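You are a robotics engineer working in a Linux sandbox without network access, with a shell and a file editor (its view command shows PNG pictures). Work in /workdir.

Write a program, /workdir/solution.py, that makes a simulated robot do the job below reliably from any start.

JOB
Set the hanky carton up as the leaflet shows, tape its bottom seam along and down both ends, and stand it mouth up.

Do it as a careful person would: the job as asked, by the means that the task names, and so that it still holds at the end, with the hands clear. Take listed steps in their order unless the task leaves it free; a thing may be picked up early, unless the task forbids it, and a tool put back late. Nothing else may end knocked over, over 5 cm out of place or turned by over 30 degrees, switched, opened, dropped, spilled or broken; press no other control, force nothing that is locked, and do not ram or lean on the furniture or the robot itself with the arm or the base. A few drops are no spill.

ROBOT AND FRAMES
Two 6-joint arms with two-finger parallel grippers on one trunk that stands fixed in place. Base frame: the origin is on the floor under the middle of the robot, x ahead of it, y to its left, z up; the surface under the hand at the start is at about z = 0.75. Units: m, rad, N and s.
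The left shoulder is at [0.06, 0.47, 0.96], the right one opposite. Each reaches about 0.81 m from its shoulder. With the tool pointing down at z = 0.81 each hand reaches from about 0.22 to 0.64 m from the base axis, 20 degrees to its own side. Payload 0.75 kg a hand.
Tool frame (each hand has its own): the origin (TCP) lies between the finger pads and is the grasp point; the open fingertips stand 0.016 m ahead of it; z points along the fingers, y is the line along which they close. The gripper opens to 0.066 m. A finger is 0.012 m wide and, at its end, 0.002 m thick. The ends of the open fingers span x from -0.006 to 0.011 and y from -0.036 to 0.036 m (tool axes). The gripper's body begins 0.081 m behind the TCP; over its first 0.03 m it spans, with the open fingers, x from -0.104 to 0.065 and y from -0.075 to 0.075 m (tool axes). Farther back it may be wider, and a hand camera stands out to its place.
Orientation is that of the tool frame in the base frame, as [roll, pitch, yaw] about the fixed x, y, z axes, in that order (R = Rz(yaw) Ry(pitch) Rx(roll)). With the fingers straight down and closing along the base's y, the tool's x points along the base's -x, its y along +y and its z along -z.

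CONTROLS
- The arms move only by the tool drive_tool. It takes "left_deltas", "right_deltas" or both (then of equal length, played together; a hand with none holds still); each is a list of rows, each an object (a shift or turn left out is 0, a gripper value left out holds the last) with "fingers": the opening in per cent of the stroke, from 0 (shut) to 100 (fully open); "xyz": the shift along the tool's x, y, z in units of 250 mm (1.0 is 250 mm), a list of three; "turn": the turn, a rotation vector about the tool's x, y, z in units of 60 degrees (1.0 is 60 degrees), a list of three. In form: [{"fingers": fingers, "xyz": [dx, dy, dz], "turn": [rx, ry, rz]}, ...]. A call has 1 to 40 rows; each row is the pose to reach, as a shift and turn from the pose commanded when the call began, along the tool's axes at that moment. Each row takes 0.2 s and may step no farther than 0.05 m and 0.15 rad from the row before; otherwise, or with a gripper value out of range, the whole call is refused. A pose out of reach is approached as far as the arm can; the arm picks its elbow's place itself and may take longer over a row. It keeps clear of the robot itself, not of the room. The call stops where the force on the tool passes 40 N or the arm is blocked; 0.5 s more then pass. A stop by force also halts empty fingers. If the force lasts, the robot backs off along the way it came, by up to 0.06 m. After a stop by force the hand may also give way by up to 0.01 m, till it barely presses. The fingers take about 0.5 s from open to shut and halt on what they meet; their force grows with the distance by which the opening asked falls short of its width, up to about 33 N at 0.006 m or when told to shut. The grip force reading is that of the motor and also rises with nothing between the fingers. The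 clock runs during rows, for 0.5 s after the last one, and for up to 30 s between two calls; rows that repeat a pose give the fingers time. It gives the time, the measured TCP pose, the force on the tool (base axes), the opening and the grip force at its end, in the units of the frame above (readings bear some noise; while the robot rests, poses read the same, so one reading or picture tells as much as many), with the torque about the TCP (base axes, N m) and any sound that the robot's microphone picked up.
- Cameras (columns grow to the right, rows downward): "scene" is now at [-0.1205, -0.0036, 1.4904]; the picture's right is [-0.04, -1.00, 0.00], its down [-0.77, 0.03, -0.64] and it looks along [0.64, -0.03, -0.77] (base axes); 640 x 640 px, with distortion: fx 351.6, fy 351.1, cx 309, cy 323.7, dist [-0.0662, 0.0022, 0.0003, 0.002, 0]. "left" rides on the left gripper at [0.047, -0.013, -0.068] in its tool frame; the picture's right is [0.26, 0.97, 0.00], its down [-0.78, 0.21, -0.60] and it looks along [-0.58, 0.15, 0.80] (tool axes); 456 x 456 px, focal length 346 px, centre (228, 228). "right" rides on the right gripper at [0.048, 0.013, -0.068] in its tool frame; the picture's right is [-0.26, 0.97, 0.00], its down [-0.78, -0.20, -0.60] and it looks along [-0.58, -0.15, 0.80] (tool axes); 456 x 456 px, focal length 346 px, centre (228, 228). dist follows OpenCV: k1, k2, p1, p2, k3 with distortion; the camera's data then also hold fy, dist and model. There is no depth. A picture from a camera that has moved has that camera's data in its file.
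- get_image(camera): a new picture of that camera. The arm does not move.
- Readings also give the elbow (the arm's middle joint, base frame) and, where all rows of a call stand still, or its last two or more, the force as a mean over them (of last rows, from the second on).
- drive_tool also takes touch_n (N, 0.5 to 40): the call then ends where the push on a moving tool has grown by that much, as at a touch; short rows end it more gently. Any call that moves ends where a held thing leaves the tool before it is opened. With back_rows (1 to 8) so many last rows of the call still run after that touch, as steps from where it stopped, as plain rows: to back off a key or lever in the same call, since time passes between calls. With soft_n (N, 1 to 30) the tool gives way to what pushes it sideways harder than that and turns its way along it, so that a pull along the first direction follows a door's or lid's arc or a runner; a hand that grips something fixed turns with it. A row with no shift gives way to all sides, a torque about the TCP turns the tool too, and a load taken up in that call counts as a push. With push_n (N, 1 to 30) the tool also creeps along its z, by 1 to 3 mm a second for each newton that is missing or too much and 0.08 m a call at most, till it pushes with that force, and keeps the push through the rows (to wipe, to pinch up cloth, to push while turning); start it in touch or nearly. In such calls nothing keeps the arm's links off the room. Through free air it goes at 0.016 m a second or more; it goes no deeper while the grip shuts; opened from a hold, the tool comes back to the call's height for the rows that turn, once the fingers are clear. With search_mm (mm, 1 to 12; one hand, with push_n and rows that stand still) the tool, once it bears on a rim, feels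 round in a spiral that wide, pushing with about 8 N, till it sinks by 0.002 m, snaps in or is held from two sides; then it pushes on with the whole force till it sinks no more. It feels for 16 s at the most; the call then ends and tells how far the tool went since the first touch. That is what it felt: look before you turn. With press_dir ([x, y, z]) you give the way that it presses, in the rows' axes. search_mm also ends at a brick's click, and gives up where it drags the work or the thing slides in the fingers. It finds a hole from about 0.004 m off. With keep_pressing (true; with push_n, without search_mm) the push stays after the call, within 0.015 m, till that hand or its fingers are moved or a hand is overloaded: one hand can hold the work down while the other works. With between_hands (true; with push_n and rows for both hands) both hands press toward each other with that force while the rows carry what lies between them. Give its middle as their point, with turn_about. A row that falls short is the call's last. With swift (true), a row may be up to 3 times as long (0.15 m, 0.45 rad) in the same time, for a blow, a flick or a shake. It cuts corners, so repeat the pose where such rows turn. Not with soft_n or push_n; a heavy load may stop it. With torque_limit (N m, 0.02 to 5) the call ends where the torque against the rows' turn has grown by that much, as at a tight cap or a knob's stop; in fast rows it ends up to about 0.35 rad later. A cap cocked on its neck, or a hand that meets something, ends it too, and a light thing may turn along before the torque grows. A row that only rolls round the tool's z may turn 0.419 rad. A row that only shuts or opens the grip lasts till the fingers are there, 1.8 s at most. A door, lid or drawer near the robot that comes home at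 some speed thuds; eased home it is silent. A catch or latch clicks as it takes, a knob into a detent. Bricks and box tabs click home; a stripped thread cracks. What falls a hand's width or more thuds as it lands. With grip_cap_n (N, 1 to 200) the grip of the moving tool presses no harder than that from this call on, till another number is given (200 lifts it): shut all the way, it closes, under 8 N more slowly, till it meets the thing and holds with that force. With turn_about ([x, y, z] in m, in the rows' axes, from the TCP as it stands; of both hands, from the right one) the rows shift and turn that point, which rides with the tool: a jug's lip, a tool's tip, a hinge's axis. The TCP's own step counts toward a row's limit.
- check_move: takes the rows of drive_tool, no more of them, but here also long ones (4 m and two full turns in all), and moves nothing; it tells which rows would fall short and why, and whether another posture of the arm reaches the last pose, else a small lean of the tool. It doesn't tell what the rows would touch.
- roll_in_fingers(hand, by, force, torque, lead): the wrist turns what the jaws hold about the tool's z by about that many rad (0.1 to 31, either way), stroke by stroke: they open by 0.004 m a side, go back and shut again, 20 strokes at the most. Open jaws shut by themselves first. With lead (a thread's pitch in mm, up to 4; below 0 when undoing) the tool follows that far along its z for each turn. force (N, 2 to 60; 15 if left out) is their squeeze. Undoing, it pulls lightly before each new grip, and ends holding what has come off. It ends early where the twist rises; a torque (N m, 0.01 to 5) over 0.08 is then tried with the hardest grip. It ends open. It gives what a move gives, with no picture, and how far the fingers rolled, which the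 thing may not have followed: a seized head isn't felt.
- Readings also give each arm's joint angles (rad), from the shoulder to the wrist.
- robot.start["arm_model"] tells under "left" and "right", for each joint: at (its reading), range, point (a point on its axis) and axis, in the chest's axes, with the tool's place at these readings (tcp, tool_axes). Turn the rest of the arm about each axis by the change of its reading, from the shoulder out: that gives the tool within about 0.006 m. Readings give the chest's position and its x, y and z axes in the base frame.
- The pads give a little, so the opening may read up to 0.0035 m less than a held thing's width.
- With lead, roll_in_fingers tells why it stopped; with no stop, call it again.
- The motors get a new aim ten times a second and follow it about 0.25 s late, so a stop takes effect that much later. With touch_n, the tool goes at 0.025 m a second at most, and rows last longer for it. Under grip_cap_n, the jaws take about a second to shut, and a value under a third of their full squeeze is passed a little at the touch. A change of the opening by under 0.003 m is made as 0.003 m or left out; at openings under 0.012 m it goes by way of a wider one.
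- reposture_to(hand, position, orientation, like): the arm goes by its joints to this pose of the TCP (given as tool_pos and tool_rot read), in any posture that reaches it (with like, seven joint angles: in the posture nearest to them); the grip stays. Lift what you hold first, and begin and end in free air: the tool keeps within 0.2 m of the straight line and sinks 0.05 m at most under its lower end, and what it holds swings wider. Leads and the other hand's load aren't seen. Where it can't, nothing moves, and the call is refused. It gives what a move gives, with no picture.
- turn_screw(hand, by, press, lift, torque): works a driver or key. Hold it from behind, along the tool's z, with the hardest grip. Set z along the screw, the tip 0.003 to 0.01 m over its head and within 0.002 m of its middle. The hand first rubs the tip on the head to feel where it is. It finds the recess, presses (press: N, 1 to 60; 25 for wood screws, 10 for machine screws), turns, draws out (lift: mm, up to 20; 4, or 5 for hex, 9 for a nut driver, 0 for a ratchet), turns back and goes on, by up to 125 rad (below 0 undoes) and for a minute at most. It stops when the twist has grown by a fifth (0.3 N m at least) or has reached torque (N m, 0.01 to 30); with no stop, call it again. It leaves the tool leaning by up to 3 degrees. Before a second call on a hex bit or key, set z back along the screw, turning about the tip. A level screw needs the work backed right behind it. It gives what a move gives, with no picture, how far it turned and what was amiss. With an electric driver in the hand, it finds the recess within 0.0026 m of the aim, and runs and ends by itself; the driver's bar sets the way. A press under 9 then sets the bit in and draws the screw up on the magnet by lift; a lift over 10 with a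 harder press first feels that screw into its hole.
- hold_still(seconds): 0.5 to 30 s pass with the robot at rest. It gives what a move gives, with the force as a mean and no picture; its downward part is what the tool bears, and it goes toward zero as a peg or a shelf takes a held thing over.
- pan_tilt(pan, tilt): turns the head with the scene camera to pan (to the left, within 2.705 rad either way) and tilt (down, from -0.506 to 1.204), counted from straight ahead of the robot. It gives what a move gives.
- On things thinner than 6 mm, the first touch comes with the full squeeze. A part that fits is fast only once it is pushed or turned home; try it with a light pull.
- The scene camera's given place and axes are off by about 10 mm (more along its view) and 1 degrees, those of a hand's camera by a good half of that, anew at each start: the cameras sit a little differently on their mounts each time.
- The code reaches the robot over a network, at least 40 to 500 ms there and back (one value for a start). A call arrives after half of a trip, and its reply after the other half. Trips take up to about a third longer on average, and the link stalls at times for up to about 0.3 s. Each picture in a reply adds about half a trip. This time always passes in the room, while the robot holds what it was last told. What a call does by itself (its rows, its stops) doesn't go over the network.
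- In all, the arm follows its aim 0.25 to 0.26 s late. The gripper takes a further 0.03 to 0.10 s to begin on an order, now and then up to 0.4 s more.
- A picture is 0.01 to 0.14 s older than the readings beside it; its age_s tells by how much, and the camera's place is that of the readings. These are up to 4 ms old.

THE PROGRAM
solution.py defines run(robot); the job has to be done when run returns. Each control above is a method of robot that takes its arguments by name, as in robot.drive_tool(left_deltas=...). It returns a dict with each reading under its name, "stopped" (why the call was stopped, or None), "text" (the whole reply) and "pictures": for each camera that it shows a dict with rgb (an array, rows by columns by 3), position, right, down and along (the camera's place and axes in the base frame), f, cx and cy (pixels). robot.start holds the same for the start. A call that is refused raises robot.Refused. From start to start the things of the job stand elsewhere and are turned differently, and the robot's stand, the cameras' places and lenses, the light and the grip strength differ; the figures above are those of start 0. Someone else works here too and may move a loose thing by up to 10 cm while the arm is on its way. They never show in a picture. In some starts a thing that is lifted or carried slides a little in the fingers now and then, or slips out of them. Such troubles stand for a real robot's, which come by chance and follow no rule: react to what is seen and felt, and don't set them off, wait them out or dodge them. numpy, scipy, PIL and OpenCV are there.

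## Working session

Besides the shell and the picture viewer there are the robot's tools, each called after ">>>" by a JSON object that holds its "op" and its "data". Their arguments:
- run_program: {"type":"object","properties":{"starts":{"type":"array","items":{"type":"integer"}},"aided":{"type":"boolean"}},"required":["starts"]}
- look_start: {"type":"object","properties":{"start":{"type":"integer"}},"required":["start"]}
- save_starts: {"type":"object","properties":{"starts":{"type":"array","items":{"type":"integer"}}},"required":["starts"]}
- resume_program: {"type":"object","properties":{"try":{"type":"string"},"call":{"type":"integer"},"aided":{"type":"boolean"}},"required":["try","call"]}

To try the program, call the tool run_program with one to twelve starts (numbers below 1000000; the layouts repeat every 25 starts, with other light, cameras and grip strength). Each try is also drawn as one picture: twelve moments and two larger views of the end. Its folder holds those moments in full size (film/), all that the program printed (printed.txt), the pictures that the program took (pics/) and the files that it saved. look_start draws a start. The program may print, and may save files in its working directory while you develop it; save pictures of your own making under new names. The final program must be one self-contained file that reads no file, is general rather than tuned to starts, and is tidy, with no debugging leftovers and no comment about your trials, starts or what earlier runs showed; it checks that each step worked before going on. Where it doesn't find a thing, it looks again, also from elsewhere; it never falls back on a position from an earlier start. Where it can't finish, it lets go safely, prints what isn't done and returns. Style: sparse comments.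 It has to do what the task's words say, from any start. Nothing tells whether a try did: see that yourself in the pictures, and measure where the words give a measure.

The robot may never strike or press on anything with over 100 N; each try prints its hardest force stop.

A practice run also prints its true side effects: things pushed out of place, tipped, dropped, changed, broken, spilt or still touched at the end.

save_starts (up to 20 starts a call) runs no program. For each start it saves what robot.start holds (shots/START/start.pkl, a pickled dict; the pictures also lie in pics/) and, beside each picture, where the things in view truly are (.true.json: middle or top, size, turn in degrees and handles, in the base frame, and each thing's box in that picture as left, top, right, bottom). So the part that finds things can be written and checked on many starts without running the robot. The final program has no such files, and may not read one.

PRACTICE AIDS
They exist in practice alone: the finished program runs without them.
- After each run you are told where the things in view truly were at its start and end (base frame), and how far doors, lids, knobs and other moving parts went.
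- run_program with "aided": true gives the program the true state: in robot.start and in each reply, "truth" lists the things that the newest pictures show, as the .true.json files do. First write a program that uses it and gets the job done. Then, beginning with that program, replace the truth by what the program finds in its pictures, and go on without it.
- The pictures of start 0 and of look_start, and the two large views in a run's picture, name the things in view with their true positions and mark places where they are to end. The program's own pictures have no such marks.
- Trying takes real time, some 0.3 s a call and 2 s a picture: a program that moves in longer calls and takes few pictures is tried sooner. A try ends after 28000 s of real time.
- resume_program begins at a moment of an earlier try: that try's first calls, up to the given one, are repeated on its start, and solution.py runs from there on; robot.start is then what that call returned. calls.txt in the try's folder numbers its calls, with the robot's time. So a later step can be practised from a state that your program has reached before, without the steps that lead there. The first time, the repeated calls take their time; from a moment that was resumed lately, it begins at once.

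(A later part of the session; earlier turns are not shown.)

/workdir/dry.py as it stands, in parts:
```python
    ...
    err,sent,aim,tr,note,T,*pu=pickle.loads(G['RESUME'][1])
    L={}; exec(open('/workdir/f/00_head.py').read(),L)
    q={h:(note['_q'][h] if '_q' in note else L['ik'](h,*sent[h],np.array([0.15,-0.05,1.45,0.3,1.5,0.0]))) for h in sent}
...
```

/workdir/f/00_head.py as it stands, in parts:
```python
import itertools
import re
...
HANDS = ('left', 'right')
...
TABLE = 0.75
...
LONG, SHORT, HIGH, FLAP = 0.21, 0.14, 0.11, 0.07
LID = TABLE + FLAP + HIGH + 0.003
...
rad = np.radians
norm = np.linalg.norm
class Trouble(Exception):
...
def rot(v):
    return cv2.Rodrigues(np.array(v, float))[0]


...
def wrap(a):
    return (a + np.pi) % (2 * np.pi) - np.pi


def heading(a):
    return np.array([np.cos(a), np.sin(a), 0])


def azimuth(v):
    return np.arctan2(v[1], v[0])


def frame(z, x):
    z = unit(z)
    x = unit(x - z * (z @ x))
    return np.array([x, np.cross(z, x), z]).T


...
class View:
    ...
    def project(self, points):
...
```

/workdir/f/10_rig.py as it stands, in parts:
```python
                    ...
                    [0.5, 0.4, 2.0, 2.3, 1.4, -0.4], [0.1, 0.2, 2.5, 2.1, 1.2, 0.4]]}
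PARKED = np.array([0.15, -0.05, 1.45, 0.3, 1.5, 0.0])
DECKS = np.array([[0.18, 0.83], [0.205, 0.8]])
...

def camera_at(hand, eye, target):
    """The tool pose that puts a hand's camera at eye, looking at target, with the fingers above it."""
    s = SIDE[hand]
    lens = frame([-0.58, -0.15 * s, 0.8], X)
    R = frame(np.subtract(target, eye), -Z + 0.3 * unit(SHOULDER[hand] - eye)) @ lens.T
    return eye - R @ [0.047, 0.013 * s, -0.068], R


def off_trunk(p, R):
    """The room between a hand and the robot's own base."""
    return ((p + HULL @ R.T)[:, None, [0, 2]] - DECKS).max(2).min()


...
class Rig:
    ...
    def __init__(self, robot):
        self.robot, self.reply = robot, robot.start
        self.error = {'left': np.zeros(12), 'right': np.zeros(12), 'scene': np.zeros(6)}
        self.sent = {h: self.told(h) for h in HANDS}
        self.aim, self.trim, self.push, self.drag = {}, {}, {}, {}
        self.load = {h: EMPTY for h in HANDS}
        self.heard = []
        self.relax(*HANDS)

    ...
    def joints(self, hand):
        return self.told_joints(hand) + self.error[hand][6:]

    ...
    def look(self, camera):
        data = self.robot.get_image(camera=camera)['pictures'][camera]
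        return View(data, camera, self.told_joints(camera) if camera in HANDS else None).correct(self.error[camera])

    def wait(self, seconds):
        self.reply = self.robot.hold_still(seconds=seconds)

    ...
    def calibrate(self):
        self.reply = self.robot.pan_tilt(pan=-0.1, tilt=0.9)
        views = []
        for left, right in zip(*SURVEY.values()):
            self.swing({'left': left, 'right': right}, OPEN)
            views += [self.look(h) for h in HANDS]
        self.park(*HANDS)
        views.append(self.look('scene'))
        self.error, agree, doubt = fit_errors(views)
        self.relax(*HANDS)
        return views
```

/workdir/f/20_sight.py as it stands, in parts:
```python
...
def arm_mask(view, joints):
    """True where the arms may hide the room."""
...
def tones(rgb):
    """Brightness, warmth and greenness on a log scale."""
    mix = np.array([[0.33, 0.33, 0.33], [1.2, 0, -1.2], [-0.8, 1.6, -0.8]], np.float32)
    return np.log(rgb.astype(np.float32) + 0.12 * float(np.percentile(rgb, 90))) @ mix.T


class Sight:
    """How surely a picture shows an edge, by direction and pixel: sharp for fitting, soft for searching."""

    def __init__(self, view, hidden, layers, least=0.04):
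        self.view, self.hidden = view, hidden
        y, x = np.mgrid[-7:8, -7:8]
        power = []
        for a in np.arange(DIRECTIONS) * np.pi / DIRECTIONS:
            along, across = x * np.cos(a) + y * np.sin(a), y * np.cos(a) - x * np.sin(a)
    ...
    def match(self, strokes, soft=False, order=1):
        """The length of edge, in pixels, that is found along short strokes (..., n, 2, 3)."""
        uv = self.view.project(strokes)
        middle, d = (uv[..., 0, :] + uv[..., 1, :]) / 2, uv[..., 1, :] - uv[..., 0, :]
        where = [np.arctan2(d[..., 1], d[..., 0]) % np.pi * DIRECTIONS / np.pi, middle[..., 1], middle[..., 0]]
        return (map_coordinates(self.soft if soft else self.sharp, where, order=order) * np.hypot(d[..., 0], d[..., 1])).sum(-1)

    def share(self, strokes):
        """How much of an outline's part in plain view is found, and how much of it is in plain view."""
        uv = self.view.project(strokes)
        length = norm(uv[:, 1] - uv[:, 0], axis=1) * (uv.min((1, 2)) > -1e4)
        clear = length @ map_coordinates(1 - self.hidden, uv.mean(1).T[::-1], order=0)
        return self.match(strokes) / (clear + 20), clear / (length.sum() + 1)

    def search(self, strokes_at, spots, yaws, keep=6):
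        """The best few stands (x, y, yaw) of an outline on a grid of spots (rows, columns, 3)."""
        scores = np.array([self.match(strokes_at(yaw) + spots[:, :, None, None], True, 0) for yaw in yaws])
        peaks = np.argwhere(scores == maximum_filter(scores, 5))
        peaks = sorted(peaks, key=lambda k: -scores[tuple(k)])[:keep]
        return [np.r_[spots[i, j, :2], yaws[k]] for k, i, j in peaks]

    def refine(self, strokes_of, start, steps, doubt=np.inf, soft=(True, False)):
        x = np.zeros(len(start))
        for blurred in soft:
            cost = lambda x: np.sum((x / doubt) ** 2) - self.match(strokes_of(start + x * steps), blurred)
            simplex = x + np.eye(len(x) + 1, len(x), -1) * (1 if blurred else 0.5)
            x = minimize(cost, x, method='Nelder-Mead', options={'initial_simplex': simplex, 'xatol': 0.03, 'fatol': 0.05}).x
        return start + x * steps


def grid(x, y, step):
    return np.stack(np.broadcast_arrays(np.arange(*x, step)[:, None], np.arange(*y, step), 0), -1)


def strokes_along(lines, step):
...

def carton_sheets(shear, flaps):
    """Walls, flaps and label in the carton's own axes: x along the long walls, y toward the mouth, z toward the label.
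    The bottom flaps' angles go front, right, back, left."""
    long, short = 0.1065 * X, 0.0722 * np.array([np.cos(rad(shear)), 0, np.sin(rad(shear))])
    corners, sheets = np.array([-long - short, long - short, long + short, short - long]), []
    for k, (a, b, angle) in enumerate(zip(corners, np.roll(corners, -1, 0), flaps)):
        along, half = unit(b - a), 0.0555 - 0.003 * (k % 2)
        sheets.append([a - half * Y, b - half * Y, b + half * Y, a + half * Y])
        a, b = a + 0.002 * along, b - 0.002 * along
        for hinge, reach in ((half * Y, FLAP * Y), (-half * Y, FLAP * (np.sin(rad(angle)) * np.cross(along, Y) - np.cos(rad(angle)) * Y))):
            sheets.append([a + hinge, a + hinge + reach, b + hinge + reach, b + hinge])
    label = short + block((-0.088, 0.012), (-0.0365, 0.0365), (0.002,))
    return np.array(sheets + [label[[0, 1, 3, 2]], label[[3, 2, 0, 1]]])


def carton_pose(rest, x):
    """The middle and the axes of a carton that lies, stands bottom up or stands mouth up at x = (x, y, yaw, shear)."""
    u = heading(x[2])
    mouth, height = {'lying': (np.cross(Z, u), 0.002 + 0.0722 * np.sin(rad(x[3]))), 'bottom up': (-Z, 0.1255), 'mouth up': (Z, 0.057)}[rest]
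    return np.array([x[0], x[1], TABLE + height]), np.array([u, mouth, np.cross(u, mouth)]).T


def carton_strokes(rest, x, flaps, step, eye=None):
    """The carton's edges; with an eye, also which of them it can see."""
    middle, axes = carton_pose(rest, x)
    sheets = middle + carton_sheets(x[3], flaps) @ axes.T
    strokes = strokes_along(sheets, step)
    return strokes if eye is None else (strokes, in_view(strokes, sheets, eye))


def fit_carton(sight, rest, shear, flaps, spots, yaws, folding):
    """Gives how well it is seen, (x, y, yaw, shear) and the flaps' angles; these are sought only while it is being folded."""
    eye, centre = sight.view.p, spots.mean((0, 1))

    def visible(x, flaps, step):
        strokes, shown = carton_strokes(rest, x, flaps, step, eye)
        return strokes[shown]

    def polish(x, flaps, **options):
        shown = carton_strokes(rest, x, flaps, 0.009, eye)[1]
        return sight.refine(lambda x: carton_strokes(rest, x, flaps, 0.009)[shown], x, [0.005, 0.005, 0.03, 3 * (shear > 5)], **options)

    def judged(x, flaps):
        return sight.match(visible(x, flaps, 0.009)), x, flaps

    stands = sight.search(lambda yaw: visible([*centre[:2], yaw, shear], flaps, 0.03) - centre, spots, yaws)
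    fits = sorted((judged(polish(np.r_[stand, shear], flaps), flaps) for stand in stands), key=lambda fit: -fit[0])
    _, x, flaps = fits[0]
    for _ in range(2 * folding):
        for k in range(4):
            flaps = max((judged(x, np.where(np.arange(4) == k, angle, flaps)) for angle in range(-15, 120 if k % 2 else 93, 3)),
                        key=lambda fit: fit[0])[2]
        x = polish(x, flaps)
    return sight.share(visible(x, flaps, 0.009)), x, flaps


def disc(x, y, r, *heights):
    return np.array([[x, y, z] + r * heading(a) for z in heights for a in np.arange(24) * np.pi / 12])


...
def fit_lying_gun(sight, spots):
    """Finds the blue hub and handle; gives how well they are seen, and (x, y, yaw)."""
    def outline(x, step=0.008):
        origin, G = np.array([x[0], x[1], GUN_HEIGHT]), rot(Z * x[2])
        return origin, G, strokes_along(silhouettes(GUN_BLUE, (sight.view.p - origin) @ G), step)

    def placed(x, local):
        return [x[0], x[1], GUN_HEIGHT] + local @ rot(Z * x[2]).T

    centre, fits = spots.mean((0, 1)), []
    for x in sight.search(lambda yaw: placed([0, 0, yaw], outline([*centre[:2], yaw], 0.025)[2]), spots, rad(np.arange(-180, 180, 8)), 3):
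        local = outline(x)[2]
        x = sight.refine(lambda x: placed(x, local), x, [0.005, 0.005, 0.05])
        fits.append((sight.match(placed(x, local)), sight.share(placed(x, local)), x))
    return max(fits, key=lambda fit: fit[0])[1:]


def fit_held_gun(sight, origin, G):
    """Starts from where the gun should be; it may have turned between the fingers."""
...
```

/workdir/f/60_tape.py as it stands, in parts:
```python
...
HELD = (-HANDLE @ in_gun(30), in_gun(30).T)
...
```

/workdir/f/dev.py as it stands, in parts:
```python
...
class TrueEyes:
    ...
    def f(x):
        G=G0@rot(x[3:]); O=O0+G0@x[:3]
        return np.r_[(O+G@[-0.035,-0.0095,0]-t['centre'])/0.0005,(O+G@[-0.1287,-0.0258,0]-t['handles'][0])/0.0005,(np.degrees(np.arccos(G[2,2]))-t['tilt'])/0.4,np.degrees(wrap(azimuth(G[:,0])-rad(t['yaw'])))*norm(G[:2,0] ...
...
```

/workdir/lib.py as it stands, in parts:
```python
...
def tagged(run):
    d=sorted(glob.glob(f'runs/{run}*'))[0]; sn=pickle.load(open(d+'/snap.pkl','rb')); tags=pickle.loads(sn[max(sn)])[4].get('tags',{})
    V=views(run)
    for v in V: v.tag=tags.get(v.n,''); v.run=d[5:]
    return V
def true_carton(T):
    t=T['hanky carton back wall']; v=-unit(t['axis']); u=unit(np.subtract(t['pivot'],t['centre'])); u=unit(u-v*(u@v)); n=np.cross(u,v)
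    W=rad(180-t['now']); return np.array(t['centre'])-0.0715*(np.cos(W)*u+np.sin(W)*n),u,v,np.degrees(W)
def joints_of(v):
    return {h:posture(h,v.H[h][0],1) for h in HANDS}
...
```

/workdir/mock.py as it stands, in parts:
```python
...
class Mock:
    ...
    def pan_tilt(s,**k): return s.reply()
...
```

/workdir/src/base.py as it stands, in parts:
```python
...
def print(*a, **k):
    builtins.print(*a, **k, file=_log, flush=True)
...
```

```bash
cd /workdir; cp -r f f_old2; python3 - <<'EOF'
import re
def sub(fn,a,b,n=1):
    s=open(fn).read(); assert s.count(a)>=1,(fn,a); open(fn,'w').write(s.replace(a,b) if n==0 else s.replace(a,b,n))
# ---- sight
s=open('f/20_sight.py').read()
a=s.index('def fit_carton'); b=s.index('def disc(')
s=s[:a]+'''def fit_carton(sight, shape, spots, yaws):
    """Fits a shape (rest, shear, flaps) to a picture; the flaps are taken as expected unless the picture clearly differs."""
    (rest, shear, expected), eye, centre = shape, sight.view.p, spots.mean((0, 1))

    def visible(x, flaps, step=0.009):
        strokes, shown = carton_strokes(rest, x, flaps, step, eye)
        return strokes[shown]

    def polish(x, flaps):
        shown = carton_strokes(rest, x, flaps, 0.009, eye)[1]
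        return sight.refine(lambda x: carton_strokes(rest, x, flaps, 0.009)[shown], x, [0.005, 0.005, 0.03, 3 * (shear > 5)])

    def merit(x, flaps):
        return sight.merit(visible(x, flaps)) - 15 * np.sum(np.abs(flaps - expected) > 9)

    flaps = np.array(expected)
    stands = sight.search(lambda yaw: visible([*centre[:2], yaw, shear], flaps, 0.03) - centre, spots, yaws)
    x = max((polish(np.r_[stand, shear], flaps) for stand in stands), key=lambda x: merit(x, flaps))
    if rest == 'bottom up' and min(expected) < 80:
        for k in (1, 3, 0, 2):
            tries = [np.where(np.arange(4) == k, angle, flaps) for angle in range(-12, 100 if k % 2 else 70, 3)]
            flaps = max(tries, key=lambda flaps: merit(x, flaps))
        x = polish(x, flaps)
    return Carton(rest, x[3], flaps, np.r_[x[:2], TABLE], heading(x[2]), sight.share(visible(x, flaps)), merit(x, flaps))


'''+s[b:]
a=s.index('    def share('); b=s.index('    def search(')
s=s[:a]+'''    def clear(self, strokes):
        """The length of an outline, in pixels, that no arm hides."""
        uv = self.view.project(strokes)
        return norm(uv[:, 1] - uv[:, 0], axis=1) @ map_coordinates(1 - self.hidden, uv.mean(1).T[::-1], order=0)

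    def share(self, strokes):
        return self.match(strokes) / (self.clear(strokes) + 20)

    def merit(self, strokes):
        return self.match(strokes) - 0.15 * self.clear(strokes)

'''+s[b:]
s=s.replace('''        fits.append((sight.match(placed(x, local)), sight.share(placed(x, local)), x))
    return max(fits, key=lambda fit: fit[0])[1:]''','''        fits.append((sight.merit(placed(x, local)), sight.share(placed(x, local)), outline(x)[:2]))
    return max(fits, key=lambda fit: fit[0])[1:]''').replace('how well they are seen, and (x, y, yaw)','how well they are seen, and the gun\'s origin and axes')
s=s.replace('''def carton_sheets(''','''Carton = collections.namedtuple('Carton', 'rest shear flaps place u seen merit')


def carton_sheets(''')
s=s.replace('''class Sight:''','''def blueness(rgb):
    warmth = tones(rgb)[..., 1]
    return np.clip(np.median(warmth[200:450, 150:550]) - warmth, 0.3, 1.6)


class Sight:''')
s=s.replace('''def refine(self, strokes_of, start, steps, doubt=np.inf, soft=(True, False)):''','''def refine(self, strokes_of, start, steps, doubt=np.inf, soft=(True, False)):''')
s+='''

def tape_contrast(view, start, along, across, pieces):
    """For each 2 cm of a strip, how much its colour differs from the card on both sides."""
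    a, b = np.meshgrid(np.linspace(-0.06, 0.06, 61), np.linspace(0.004, 0.016, 7))
    points = start + (b + 0.02 * np.arange(pieces)[:, None, None])[..., None] * along + a[..., None] * across
    patch = cv2.remap(view.rgb, view.project(points).astype(np.float32).reshape(-1, 61, 2), None, cv2.INTER_LINEAR)
    colour = tones(patch).reshape(pieces, 7, 61, 3).mean(1) * [0.5, 1, 1]
    return max((np.min([norm(np.median(colour[:, k + 11:k + 32], 1) - colour[:, k + side:k + side + 6].mean(1), axis=1)
                        for side in (1, 37)], 0) for k in range(18)), key=np.sum)
'''
open('f/20_sight.py','w').write(s)
sub('f/00_head.py','import itertools','import collections\nimport itertools')
sub('f/10_rig.py','''    def wait(self''','''    def gaze(self, pan, tilt):
        if self.head != (pan, tilt):
            self.reply, self.head = self.robot.pan_tilt(pan=pan, tilt=tilt), (pan, tilt)

    def wait(self''')
sub('f/10_rig.py',"        self.heard = []\n","        self.heard, self.head = [], None\n")
sub('f/10_rig.py',"        self.reply = self.robot.pan_tilt(pan=-0.1, tilt=0.9)\n","        self.gaze(*GAZES[0])\n")
sub('f/10_rig.py',"PARKED = ","GAZES = ((-0.1, 0.9), (-0.45, 0.85), (0.25, 0.85))\nPARKED = ")
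s=open('f/10_rig.py').read(); a=s.index('def camera_at'); b=s.index('def off_trunk'); open('f/10_rig.py','w').write(s[:a]+s[b:])
EOF
cat > f/30_eyes.py <<'EOF'


FLAT, TUBE = ('lying', 2, (0, 0, 0, 0)), ('lying', 86, (0, 0, 0, 0))
STANDING, ONE_IN, TWO_IN, CREASED, FOLDED, CLOSED = (('bottom up', 88, flaps) for flaps in (
    (0, 0, 0, 0), (0, 0, 0, 54), (0, 54, 0, 54), (0, 90, 0, 90), (45, 90, 45, 90), (90, 90, 90, 90)))
UPRIGHT = ('mouth up', 89, (90, 90, 90, 90))
SHAPES = (FLAT, TUBE, STANDING, ONE_IN, TWO_IN, CREASED, FOLDED, CLOSED, UPRIGHT)
NEAR = grid((0.33, 0.56), (-0.2, 0.15), 0.008), rad(np.arange(-130, -14, 5))
WIDE = grid((0.26, 0.68), (-0.42, 0.34), 0.01)


class Eyes:
    """Finds things with the head's camera."""

    def __init__(self, rig):
        self.rig = rig

    def sights(self, layers=tones, least=0.04):
        """One picture after the other, each from another direction."""
        for gaze in GAZES:
            self.rig.gaze(*gaze)
            view = self.rig.look('scene')
            yield Sight(view, arm_mask(view, {h: self.rig.joints(h) for h in HANDS}), layers(view.rgb), least)

    def table_edge(self):
        """The farthest line that runs across nearly all of the near side."""
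        xs = np.arange(0.17, 0.37, 0.002)
        line = strokes_along([np.array([[0, -0.45, TABLE], [0, 0.35, TABLE]])], 0.01)[:80].reshape(10, 8, 2, 3)
        for sight in self.sights():
            found = [sight.match(line @ rot(Z * a) + xs[:, None, None, None, None] * X) for a in rad(np.arange(-3, 3.1, 0.5))]
            found = np.sort(found)[..., :7].mean(2).max(0)
            edges = xs[(found == maximum_filter(found, 7)) & (found > 7)]
            if len(edges):
                return edges[-1]
        raise Trouble("the table's edge is not to be seen")

    def carton(self, *shapes):
        """The carton in the best fitting of the given shapes."""
        for sight in self.sights():
            for wide in (False, True)[len(shapes) > 2 or FLAT in shapes:]:
                fits = [fit_carton(sight, shape, *((WIDE, rad(np.arange(-160, 200 if shape[0] == 'lying' else 20, 5))) if wide else NEAR))
                        for shape in shapes]
                best = max(fits, key=lambda fit: fit.merit)
                if best.seen > 0.235 and best.merit > 45:
                    return best
        raise Trouble('the carton is not to be seen as it should be')

    def gun(self):
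        for sight in self.sights(blueness, 0.1):
            seen, pose = fit_lying_gun(sight, grid((0.26, 0.68), (-0.64, 0.3), 0.008))
            if seen > 0.3:
                return pose
        raise Trouble('the tape gun is not to be seen')

    def held_gun(self):
        """The gun's origin and axes in the tool frame."""
        p, R = self.rig.pose('right')
        for sight in self.sights():
            seen, (origin, G) = fit_held_gun(sight, p + R @ HELD[0], R @ HELD[1])
            if seen > 0.22:
                return (origin - p) @ R, R.T @ G
        raise Trouble('the tape gun sits badly in the hand')

    def confirm_carton(self, old):
        new = self.carton(FLAT if old.shear < 5 else (old.rest, old.shear, tuple(old.flaps)))
        if norm(new.place - old.place) > 0.013 or norm(new.u - old.u) > 0.1:
            raise Trouble('the carton has moved')

    def confirm_gun(self, origin, G):
        new = self.gun()
        if norm(new[0] - origin) > 0.008 or np.abs(new[1] - G).max() > 0.08:
            raise Trouble('the tape gun has moved')

    def tail_is_long(self, camera, place, out):
        first, second = tape_contrast(self.rig.look(camera), np.r_[place[:2], LID] + 0.108 * out, -Z, np.cross(Z, out), 2)
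        return first > 0.07 and second > 0.4 * first

    def seam_is_taped(self, place, u):
        return np.sum(tape_contrast(self.rig.look('scene'), np.r_[place[:2], LID] - 0.1 * u, u, np.cross(Z, u), 10) > 0.05) >= 8
EOF
cat > ev.py <<'EOF'
from lib import *
import time
def flaps_true(T): return np.array([T.get(f'hanky carton {n} bottom flap',{}).get('now',0) for n in ('front','right','back','left')])
NAMES='FLAT TUBE STANDING ONE_IN TWO_IN CREASED FOLDED CLOSED UPRIGHT'.split()
if __name__=='__main__':
  for r in sys.argv[1].split(','):
    V=[v for v in tagged(r) if v.tag in('box','tube','end')]+[v for v in tagged(r) if v.tag=='flat'][:1]; last=None
    for v in V:
        c,u,m,W=true_carton(v.T); fl=flaps_true(v.T); key=(v.tag,tuple((fl/20).round()),round(azimuth(u)*3))
        if key==last: continue
        last=key; S=Sight(v,arm_mask(v,joints_of(v)),tones(v.rgb)); t=time.time()
        F=[fit_carton(S,s,*NEAR) for s in SHAPES]; o=np.argsort([-f.merit for f in F]); b=F[o[0]]
        print(r[9:],v.n,v.tag,fl.round(0),'->',b.flaps,f'd{((b.place-c)[:2]*1000).round(0)} {np.degrees(wrap(azimuth(b.u)-azimuth(u))):.0f}',' '.join(f'{NAMES[k][:4]}:{F[k].merit:.0f}/{F[k].seen:.2f}' for k in o[:5]),flush=True)
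EOF
(python3 ev.py 069_start2,069_start13 > /tmp/ev1.txt 2>&1 &); (python3 ev.py 069_start22,069_start5 > /tmp/ev2.txt 2>&1 &)
```

```text
(no output)
```

```bash
cd /workdir; grep -h 'see tube' runs/069*/log.txt | cut -c1-70 | awk 'NR%2'; for r in 069_start2 069_start5 069_start22 069_start10 069_start13; do grep 'see box' runs/$r/log.txt | sed -n '1p;4p;6p;7p;9p' | awk '{printf "%s %s %s  ", $5,$6,$8}'; echo; done; sleep 420; cat /tmp/ev1.txt /tmp/ev2.txt | cut -c1-175
```

```text
62 92s see tube [434 5 823] -88 v[ 1.    0.04 -0.  ] W=86  
63 94s see tube [437 3 823] -88 v[ 1.    0.04 -0.  ] W=86  
84 139s see tube [436 4 823] -87 v[ 1.    0.05 -0.  ] W=87  
96 152s see tube [435 -1 823] -88 v[ 1.    0.03 -0.  ] W=86  
93 139s see tube [469 2 823] -88 v[ 1.    0.04 -0.  ] W=86  
[391 2 -93  [385 3 -91  [403 -82 -40  [394 -92 -42  [397 -92 -42  
[414 -1 -92  [416 5 -92  [447 -80 -43  [443 -83 -43  [444 -83 -42  
[404 -2 -93  [406 2 -94  [412 -85 -40  [402 -93 -43  [403 -93 -43  
[401 -2 -93  [405 -1 -91  [411 -84 -40  [411 -85 -41  [418 -89 -40  
[400 -3 -93  [409 6 -94  [408 -85 -40  [403 -88 -42  [409 -92 -42  
2 84 tube [0. 0. 0. 0.] -> [0 0 0 0] d[ 3. -3.] 0 TUBE:219/0.34 CLOS:66/0.23 TWO_:60/0.23 CREA:56/0.23 ONE_:51/0.22
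2 96 box [ 0.  0. -1.  0.] -> [0 6 0 0] d[ 8. -4.] 1 STAN:198/0.34 ONE_:183/0.34 CREA:170/0.34 TWO_:166/0.33 CLOS:75/0.23
2 113 box [ 1. -0. -1. 54.] -> [ 0  0  0 54] d[ 8. -5.] 1 ONE_:151/0.30 STAN:143/0.30 TWO_:136/0.30 CREA:121/0.30 CLOS:70/0.23
2 129 box [-1. 53. -1. 54.] -> [ 0 54  0 54] d[ 6. -5.] 1 TWO_:150/0.32 ONE_:141/0.30 STAN:138/0.29 CREA:119/0.32 CLOS:69/0.23
2 141 box [-1. 91. -1. 93.] -> [ 0 96  0 99] d[ 6. -5.] 1 CREA:114/0.28 FOLD:107/0.29 STAN:103/0.29 ONE_:100/0.28 TWO_:92/0.29
2 150 box [-1. 91. -1. 93.] -> [ 0 93  0 90] d[ 6. -4.] 0 CREA:294/0.41 STAN:271/0.42 TWO_:271/0.42 ONE_:271/0.42 FOLD:256/0.42
2 164 box [50. 91. 44. 93.] -> [51 93 45 90] d[ 7. -3.] 0 FOLD:342/0.50 CREA:303/0.48 TWO_:282/0.45 STAN:278/0.44 ONE_:278/0.44
2 176 box [90. 92. 90. 93.] -> [90 90 90 90] d[ 4. -3.] 0 CLOS:172/0.42 FOLD:129/0.34 TWO_:124/0.30 CREA:117/0.34 ONE_:112/0.31
2 257 end [90. 90. 90. 90.] -> [90 90 90 90] d[ 7. -5.] -1 UPRI:194/0.32 CLOS:150/0.30 ONE_:117/0.28 STAN:117/0.28 FOLD:111/0.28
2 30 flat [0. 0. 0. 0.] -> [0 0 0 0] d[-15.  10.] 89 TUBE:51/0.19 FOLD:35/0.20 UPRI:34/0.18 STAN:33/0.20 CLOS:20/0.17
13 63 tube [ 0. -0.  0.  0.] -> [0 0 0 0] d[-2. -2.] -0 TUBE:304/0.41 ONE_:59/0.20 STAN:58/0.21 TWO_:54/0.25 CLOS:46/0.20
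13 74 box [ 0. -0. -1.  0.] -> [ 0 -3  0  0] d[ 3. -1.] 1 STAN:296/0.42 ONE_:281/0.42 TWO_:266/0.42 CREA:266/0.42 FOLD:243/0.42
22 96 tube [ 0.  0. -0.  0.] -> [0 0 0 0] d[-3.  0.] 0 TUBE:208/0.34 STAN:34/0.20 FOLD:30/0.20 CLOS:29/0.18 CREA:16/0.16
22 108 box [ 0.  0. -1.  0.] -> [ 0 -3  0  0] d[ 1. -2.] 1 STAN:183/0.33 ONE_:168/0.33 TWO_:151/0.33 CREA:151/0.33 FOLD:113/0.28
22 126 box [ 1.  0. -1. 53.] -> [ 0  0  0 54] d[ 1. -3.] 2 ONE_:140/0.31 TWO_:125/0.31 STAN:124/0.29 CREA:112/0.29 CLOS:97/0.28
22 143 box [-1. 52. -1. 52.] -> [ 0 54  0 51] d[-0. -4.] 1 TWO_:159/0.34 ONE_:158/0.33 STAN:143/0.30 CREA:129/0.34 CLOS:88/0.26
22 155 box [-1. 91. -1. 92.] -> [ 0 99  0 96] d[ 0. -3.] 1 CREA:123/0.30 STAN:114/0.29 ONE_:110/0.30 FOLD:99/0.28 TWO_:95/0.29
22 164 box [-1. 91. -1. 92.] -> [ 0 93 -3 90] d[-3. -3.] 1 CREA:245/0.38 FOLD:225/0.40 STAN:215/0.38 TWO_:215/0.38 ONE_:215/0.38
22 178 box [50. 91. 39. 91.] -> [54 93 39 84] d[-1. -4.] 1 FOLD:289/0.45 CREA:254/0.45 TWO_:230/0.43 STAN:225/0.41 ONE_:203/0.38
22 190 box [90. 91. 90. 91.] -> [90 90 90 90] d[-4. -3.] 1 CLOS:188/0.45 FOLD:128/0.34 TWO_:121/0.33 STAN:118/0.36 CREA:115/0.35
22 284 end [90. 90. 90. 90.] -> [90 90 90 90] d[-2. -3.] -1 UPRI:208/0.35 CLOS:156/0.32 ONE_:135/0.30 FOLD:134/0.30 CREA:131/0.30
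22 30 flat [0. 0. 0. 0.] -> [0 0 0 0] d[-4.  1.] 1 FLAT:370/0.47 CLOS:45/0.19 TUBE:38/0.18 TWO_:37/0.19 FOLD:16/0.18
5 93 tube [0. 0. 0. 0.] -> [0 0 0 0] d[6. 1.] -1 TUBE:258/0.38 CLOS:68/0.23 TWO_:58/0.24 ONE_:42/0.20 STAN:31/0.19
5 104 box [ 0.  0. -1.  0.] -> [ 0 -3  0  0] d[10. -2.] 0 STAN:268/0.41 ONE_:253/0.42 CREA:238/0.41 TWO_:238/0.41 CLOS:120/0.29
```

```bash
cd /workdir; pkill -f ev.py; cat > t2.py <<'EOF'
from lib import *
from ev import flaps_true
import lib
src=open('f/20_sight.py').read(); src=src[src.index('def carton_sheets'):src.index('def carton_pose')]
D=[]
for r in ('069_start2','069_start22','069_start13','069_start5','069_start10'):
    V=tagged(r); B=[v for v in V if v.tag=='box']
    for v,rest in [([v for v in V if v.tag=='tube'][0],'lying')]+[(B[k],'bottom up') for k in (0,3,5,6,8)]:
        D.append((Sight(v,arm_mask(v,joints_of(v)),tones(v.rgb)),v,rest))
def trial(name,*subs):
    s=src
    for a,b in subs: assert a in s,a; s=s.replace(a,b)
    exec(s,lib.__dict__); R=[]
    for S,v,rest in D:
        c,u,m,W=true_carton(v.T); fl=flaps_true(v.T); x=np.r_[c[:2],azimuth(u),W]; sh=carton_strokes(rest,x,fl,0.009,v.p)[1]
        f=lambda x:carton_strokes(rest,x,fl,0.009)[sh]; y=S.refine(f,x,[0.005,0.005,0.03,3]); R.append([*((y-x)[:2]*1000),np.degrees(y[2]-x[2]),S.match(f(y))])
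    R=np.array(R).reshape(5,6,4); R[:,:,:2]-=R[:,:1,:2]; m=R.mean(0)
    print(name,'dx',m[:,0].round(1),'dy',m[:,1].round(1),'yaw',m[:,2].round(1),'score',m[:,3].round(0),flush=True)
trial('base')
for e in (0.002,0.004):
    trial(f'bottomflap+{e}',('(-half * Y, FLAP * (','(-half * Y, (FLAP+%f) * ('%e))
    trial(f'hinge+{e}',('(-half * Y, FLAP * (','(-(half+%f) * Y, FLAP * ('%e))
trial('short-',('0.0722 * np.array','0.071 * np.array'))
trial('short+',('0.0722 * np.array','0.0735 * np.array'))
EOF
python3 t2.py
```

```text
base dx [0.  3.3 3.4 1.3 2.  0.6] dy [ 0.  -1.8 -2.3 -1.6 -1.9 -1.7] yaw [-0.1  0.9  0.9  0.4  0.6  0.3] score [427. 393. 313. 466. 495. 369.]
bottomflap+0.002 dx [ 0.  -0.3 -0.5 -0.9 -0.1 -1.3] dy [ 0.  -1.9 -2.4 -1.8 -2.1 -1.7] yaw [-0.1  0.9  0.4  0.5  0.7  0.2] score [426. 388. 307. 482. 513. 375.]
hinge+0.002 dx [ 0.  -0.3 -0.4 -1.3 -0.5 -1.5] dy [ 0.  -2.  -2.7 -1.6 -2.1 -1.7] yaw [-0.1  0.9  1.1  0.5  0.7  0.1] score [424. 385. 271. 449. 436. 312.]
bottomflap+0.004 dx [ 0.  -4.1 -4.4 -3.1 -2.1 -3.1] dy [ 0.  -2.1 -2.7 -2.1 -2.3 -1.7] yaw [-0.1  0.8  0.1  0.6  0.7  0.2] score [421. 383. 290. 467. 481. 372.]
hinge+0.004 dx [ 0.  -4.1 -4.4 -3.7 -3.1 -3.3] dy [ 0.  -2.  -2.8 -1.6 -1.9 -1.7] yaw [-0.1  0.8  0.8  0.6  0.7  0.3] score [416. 380. 267. 438. 428. 316.]
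short- dx [ 0.   2.3  2.2  0.7  1.5 -0.4] dy [ 0.  -1.9 -2.5 -2.1 -2.3 -2.2] yaw [-0.1  1.   0.7  0.2  0.5 -0. ] score [426. 402. 321. 458. 494. 357.]
short+ dx [0.  4.8 5.  2.1 2.9 1.9] dy [ 0.  -1.7 -2.1 -1.2 -1.4 -1.2] yaw [-0.1  0.6  1.   0.6  0.8  0.2] score [423. 370. 294. 451. 429. 350.]
```

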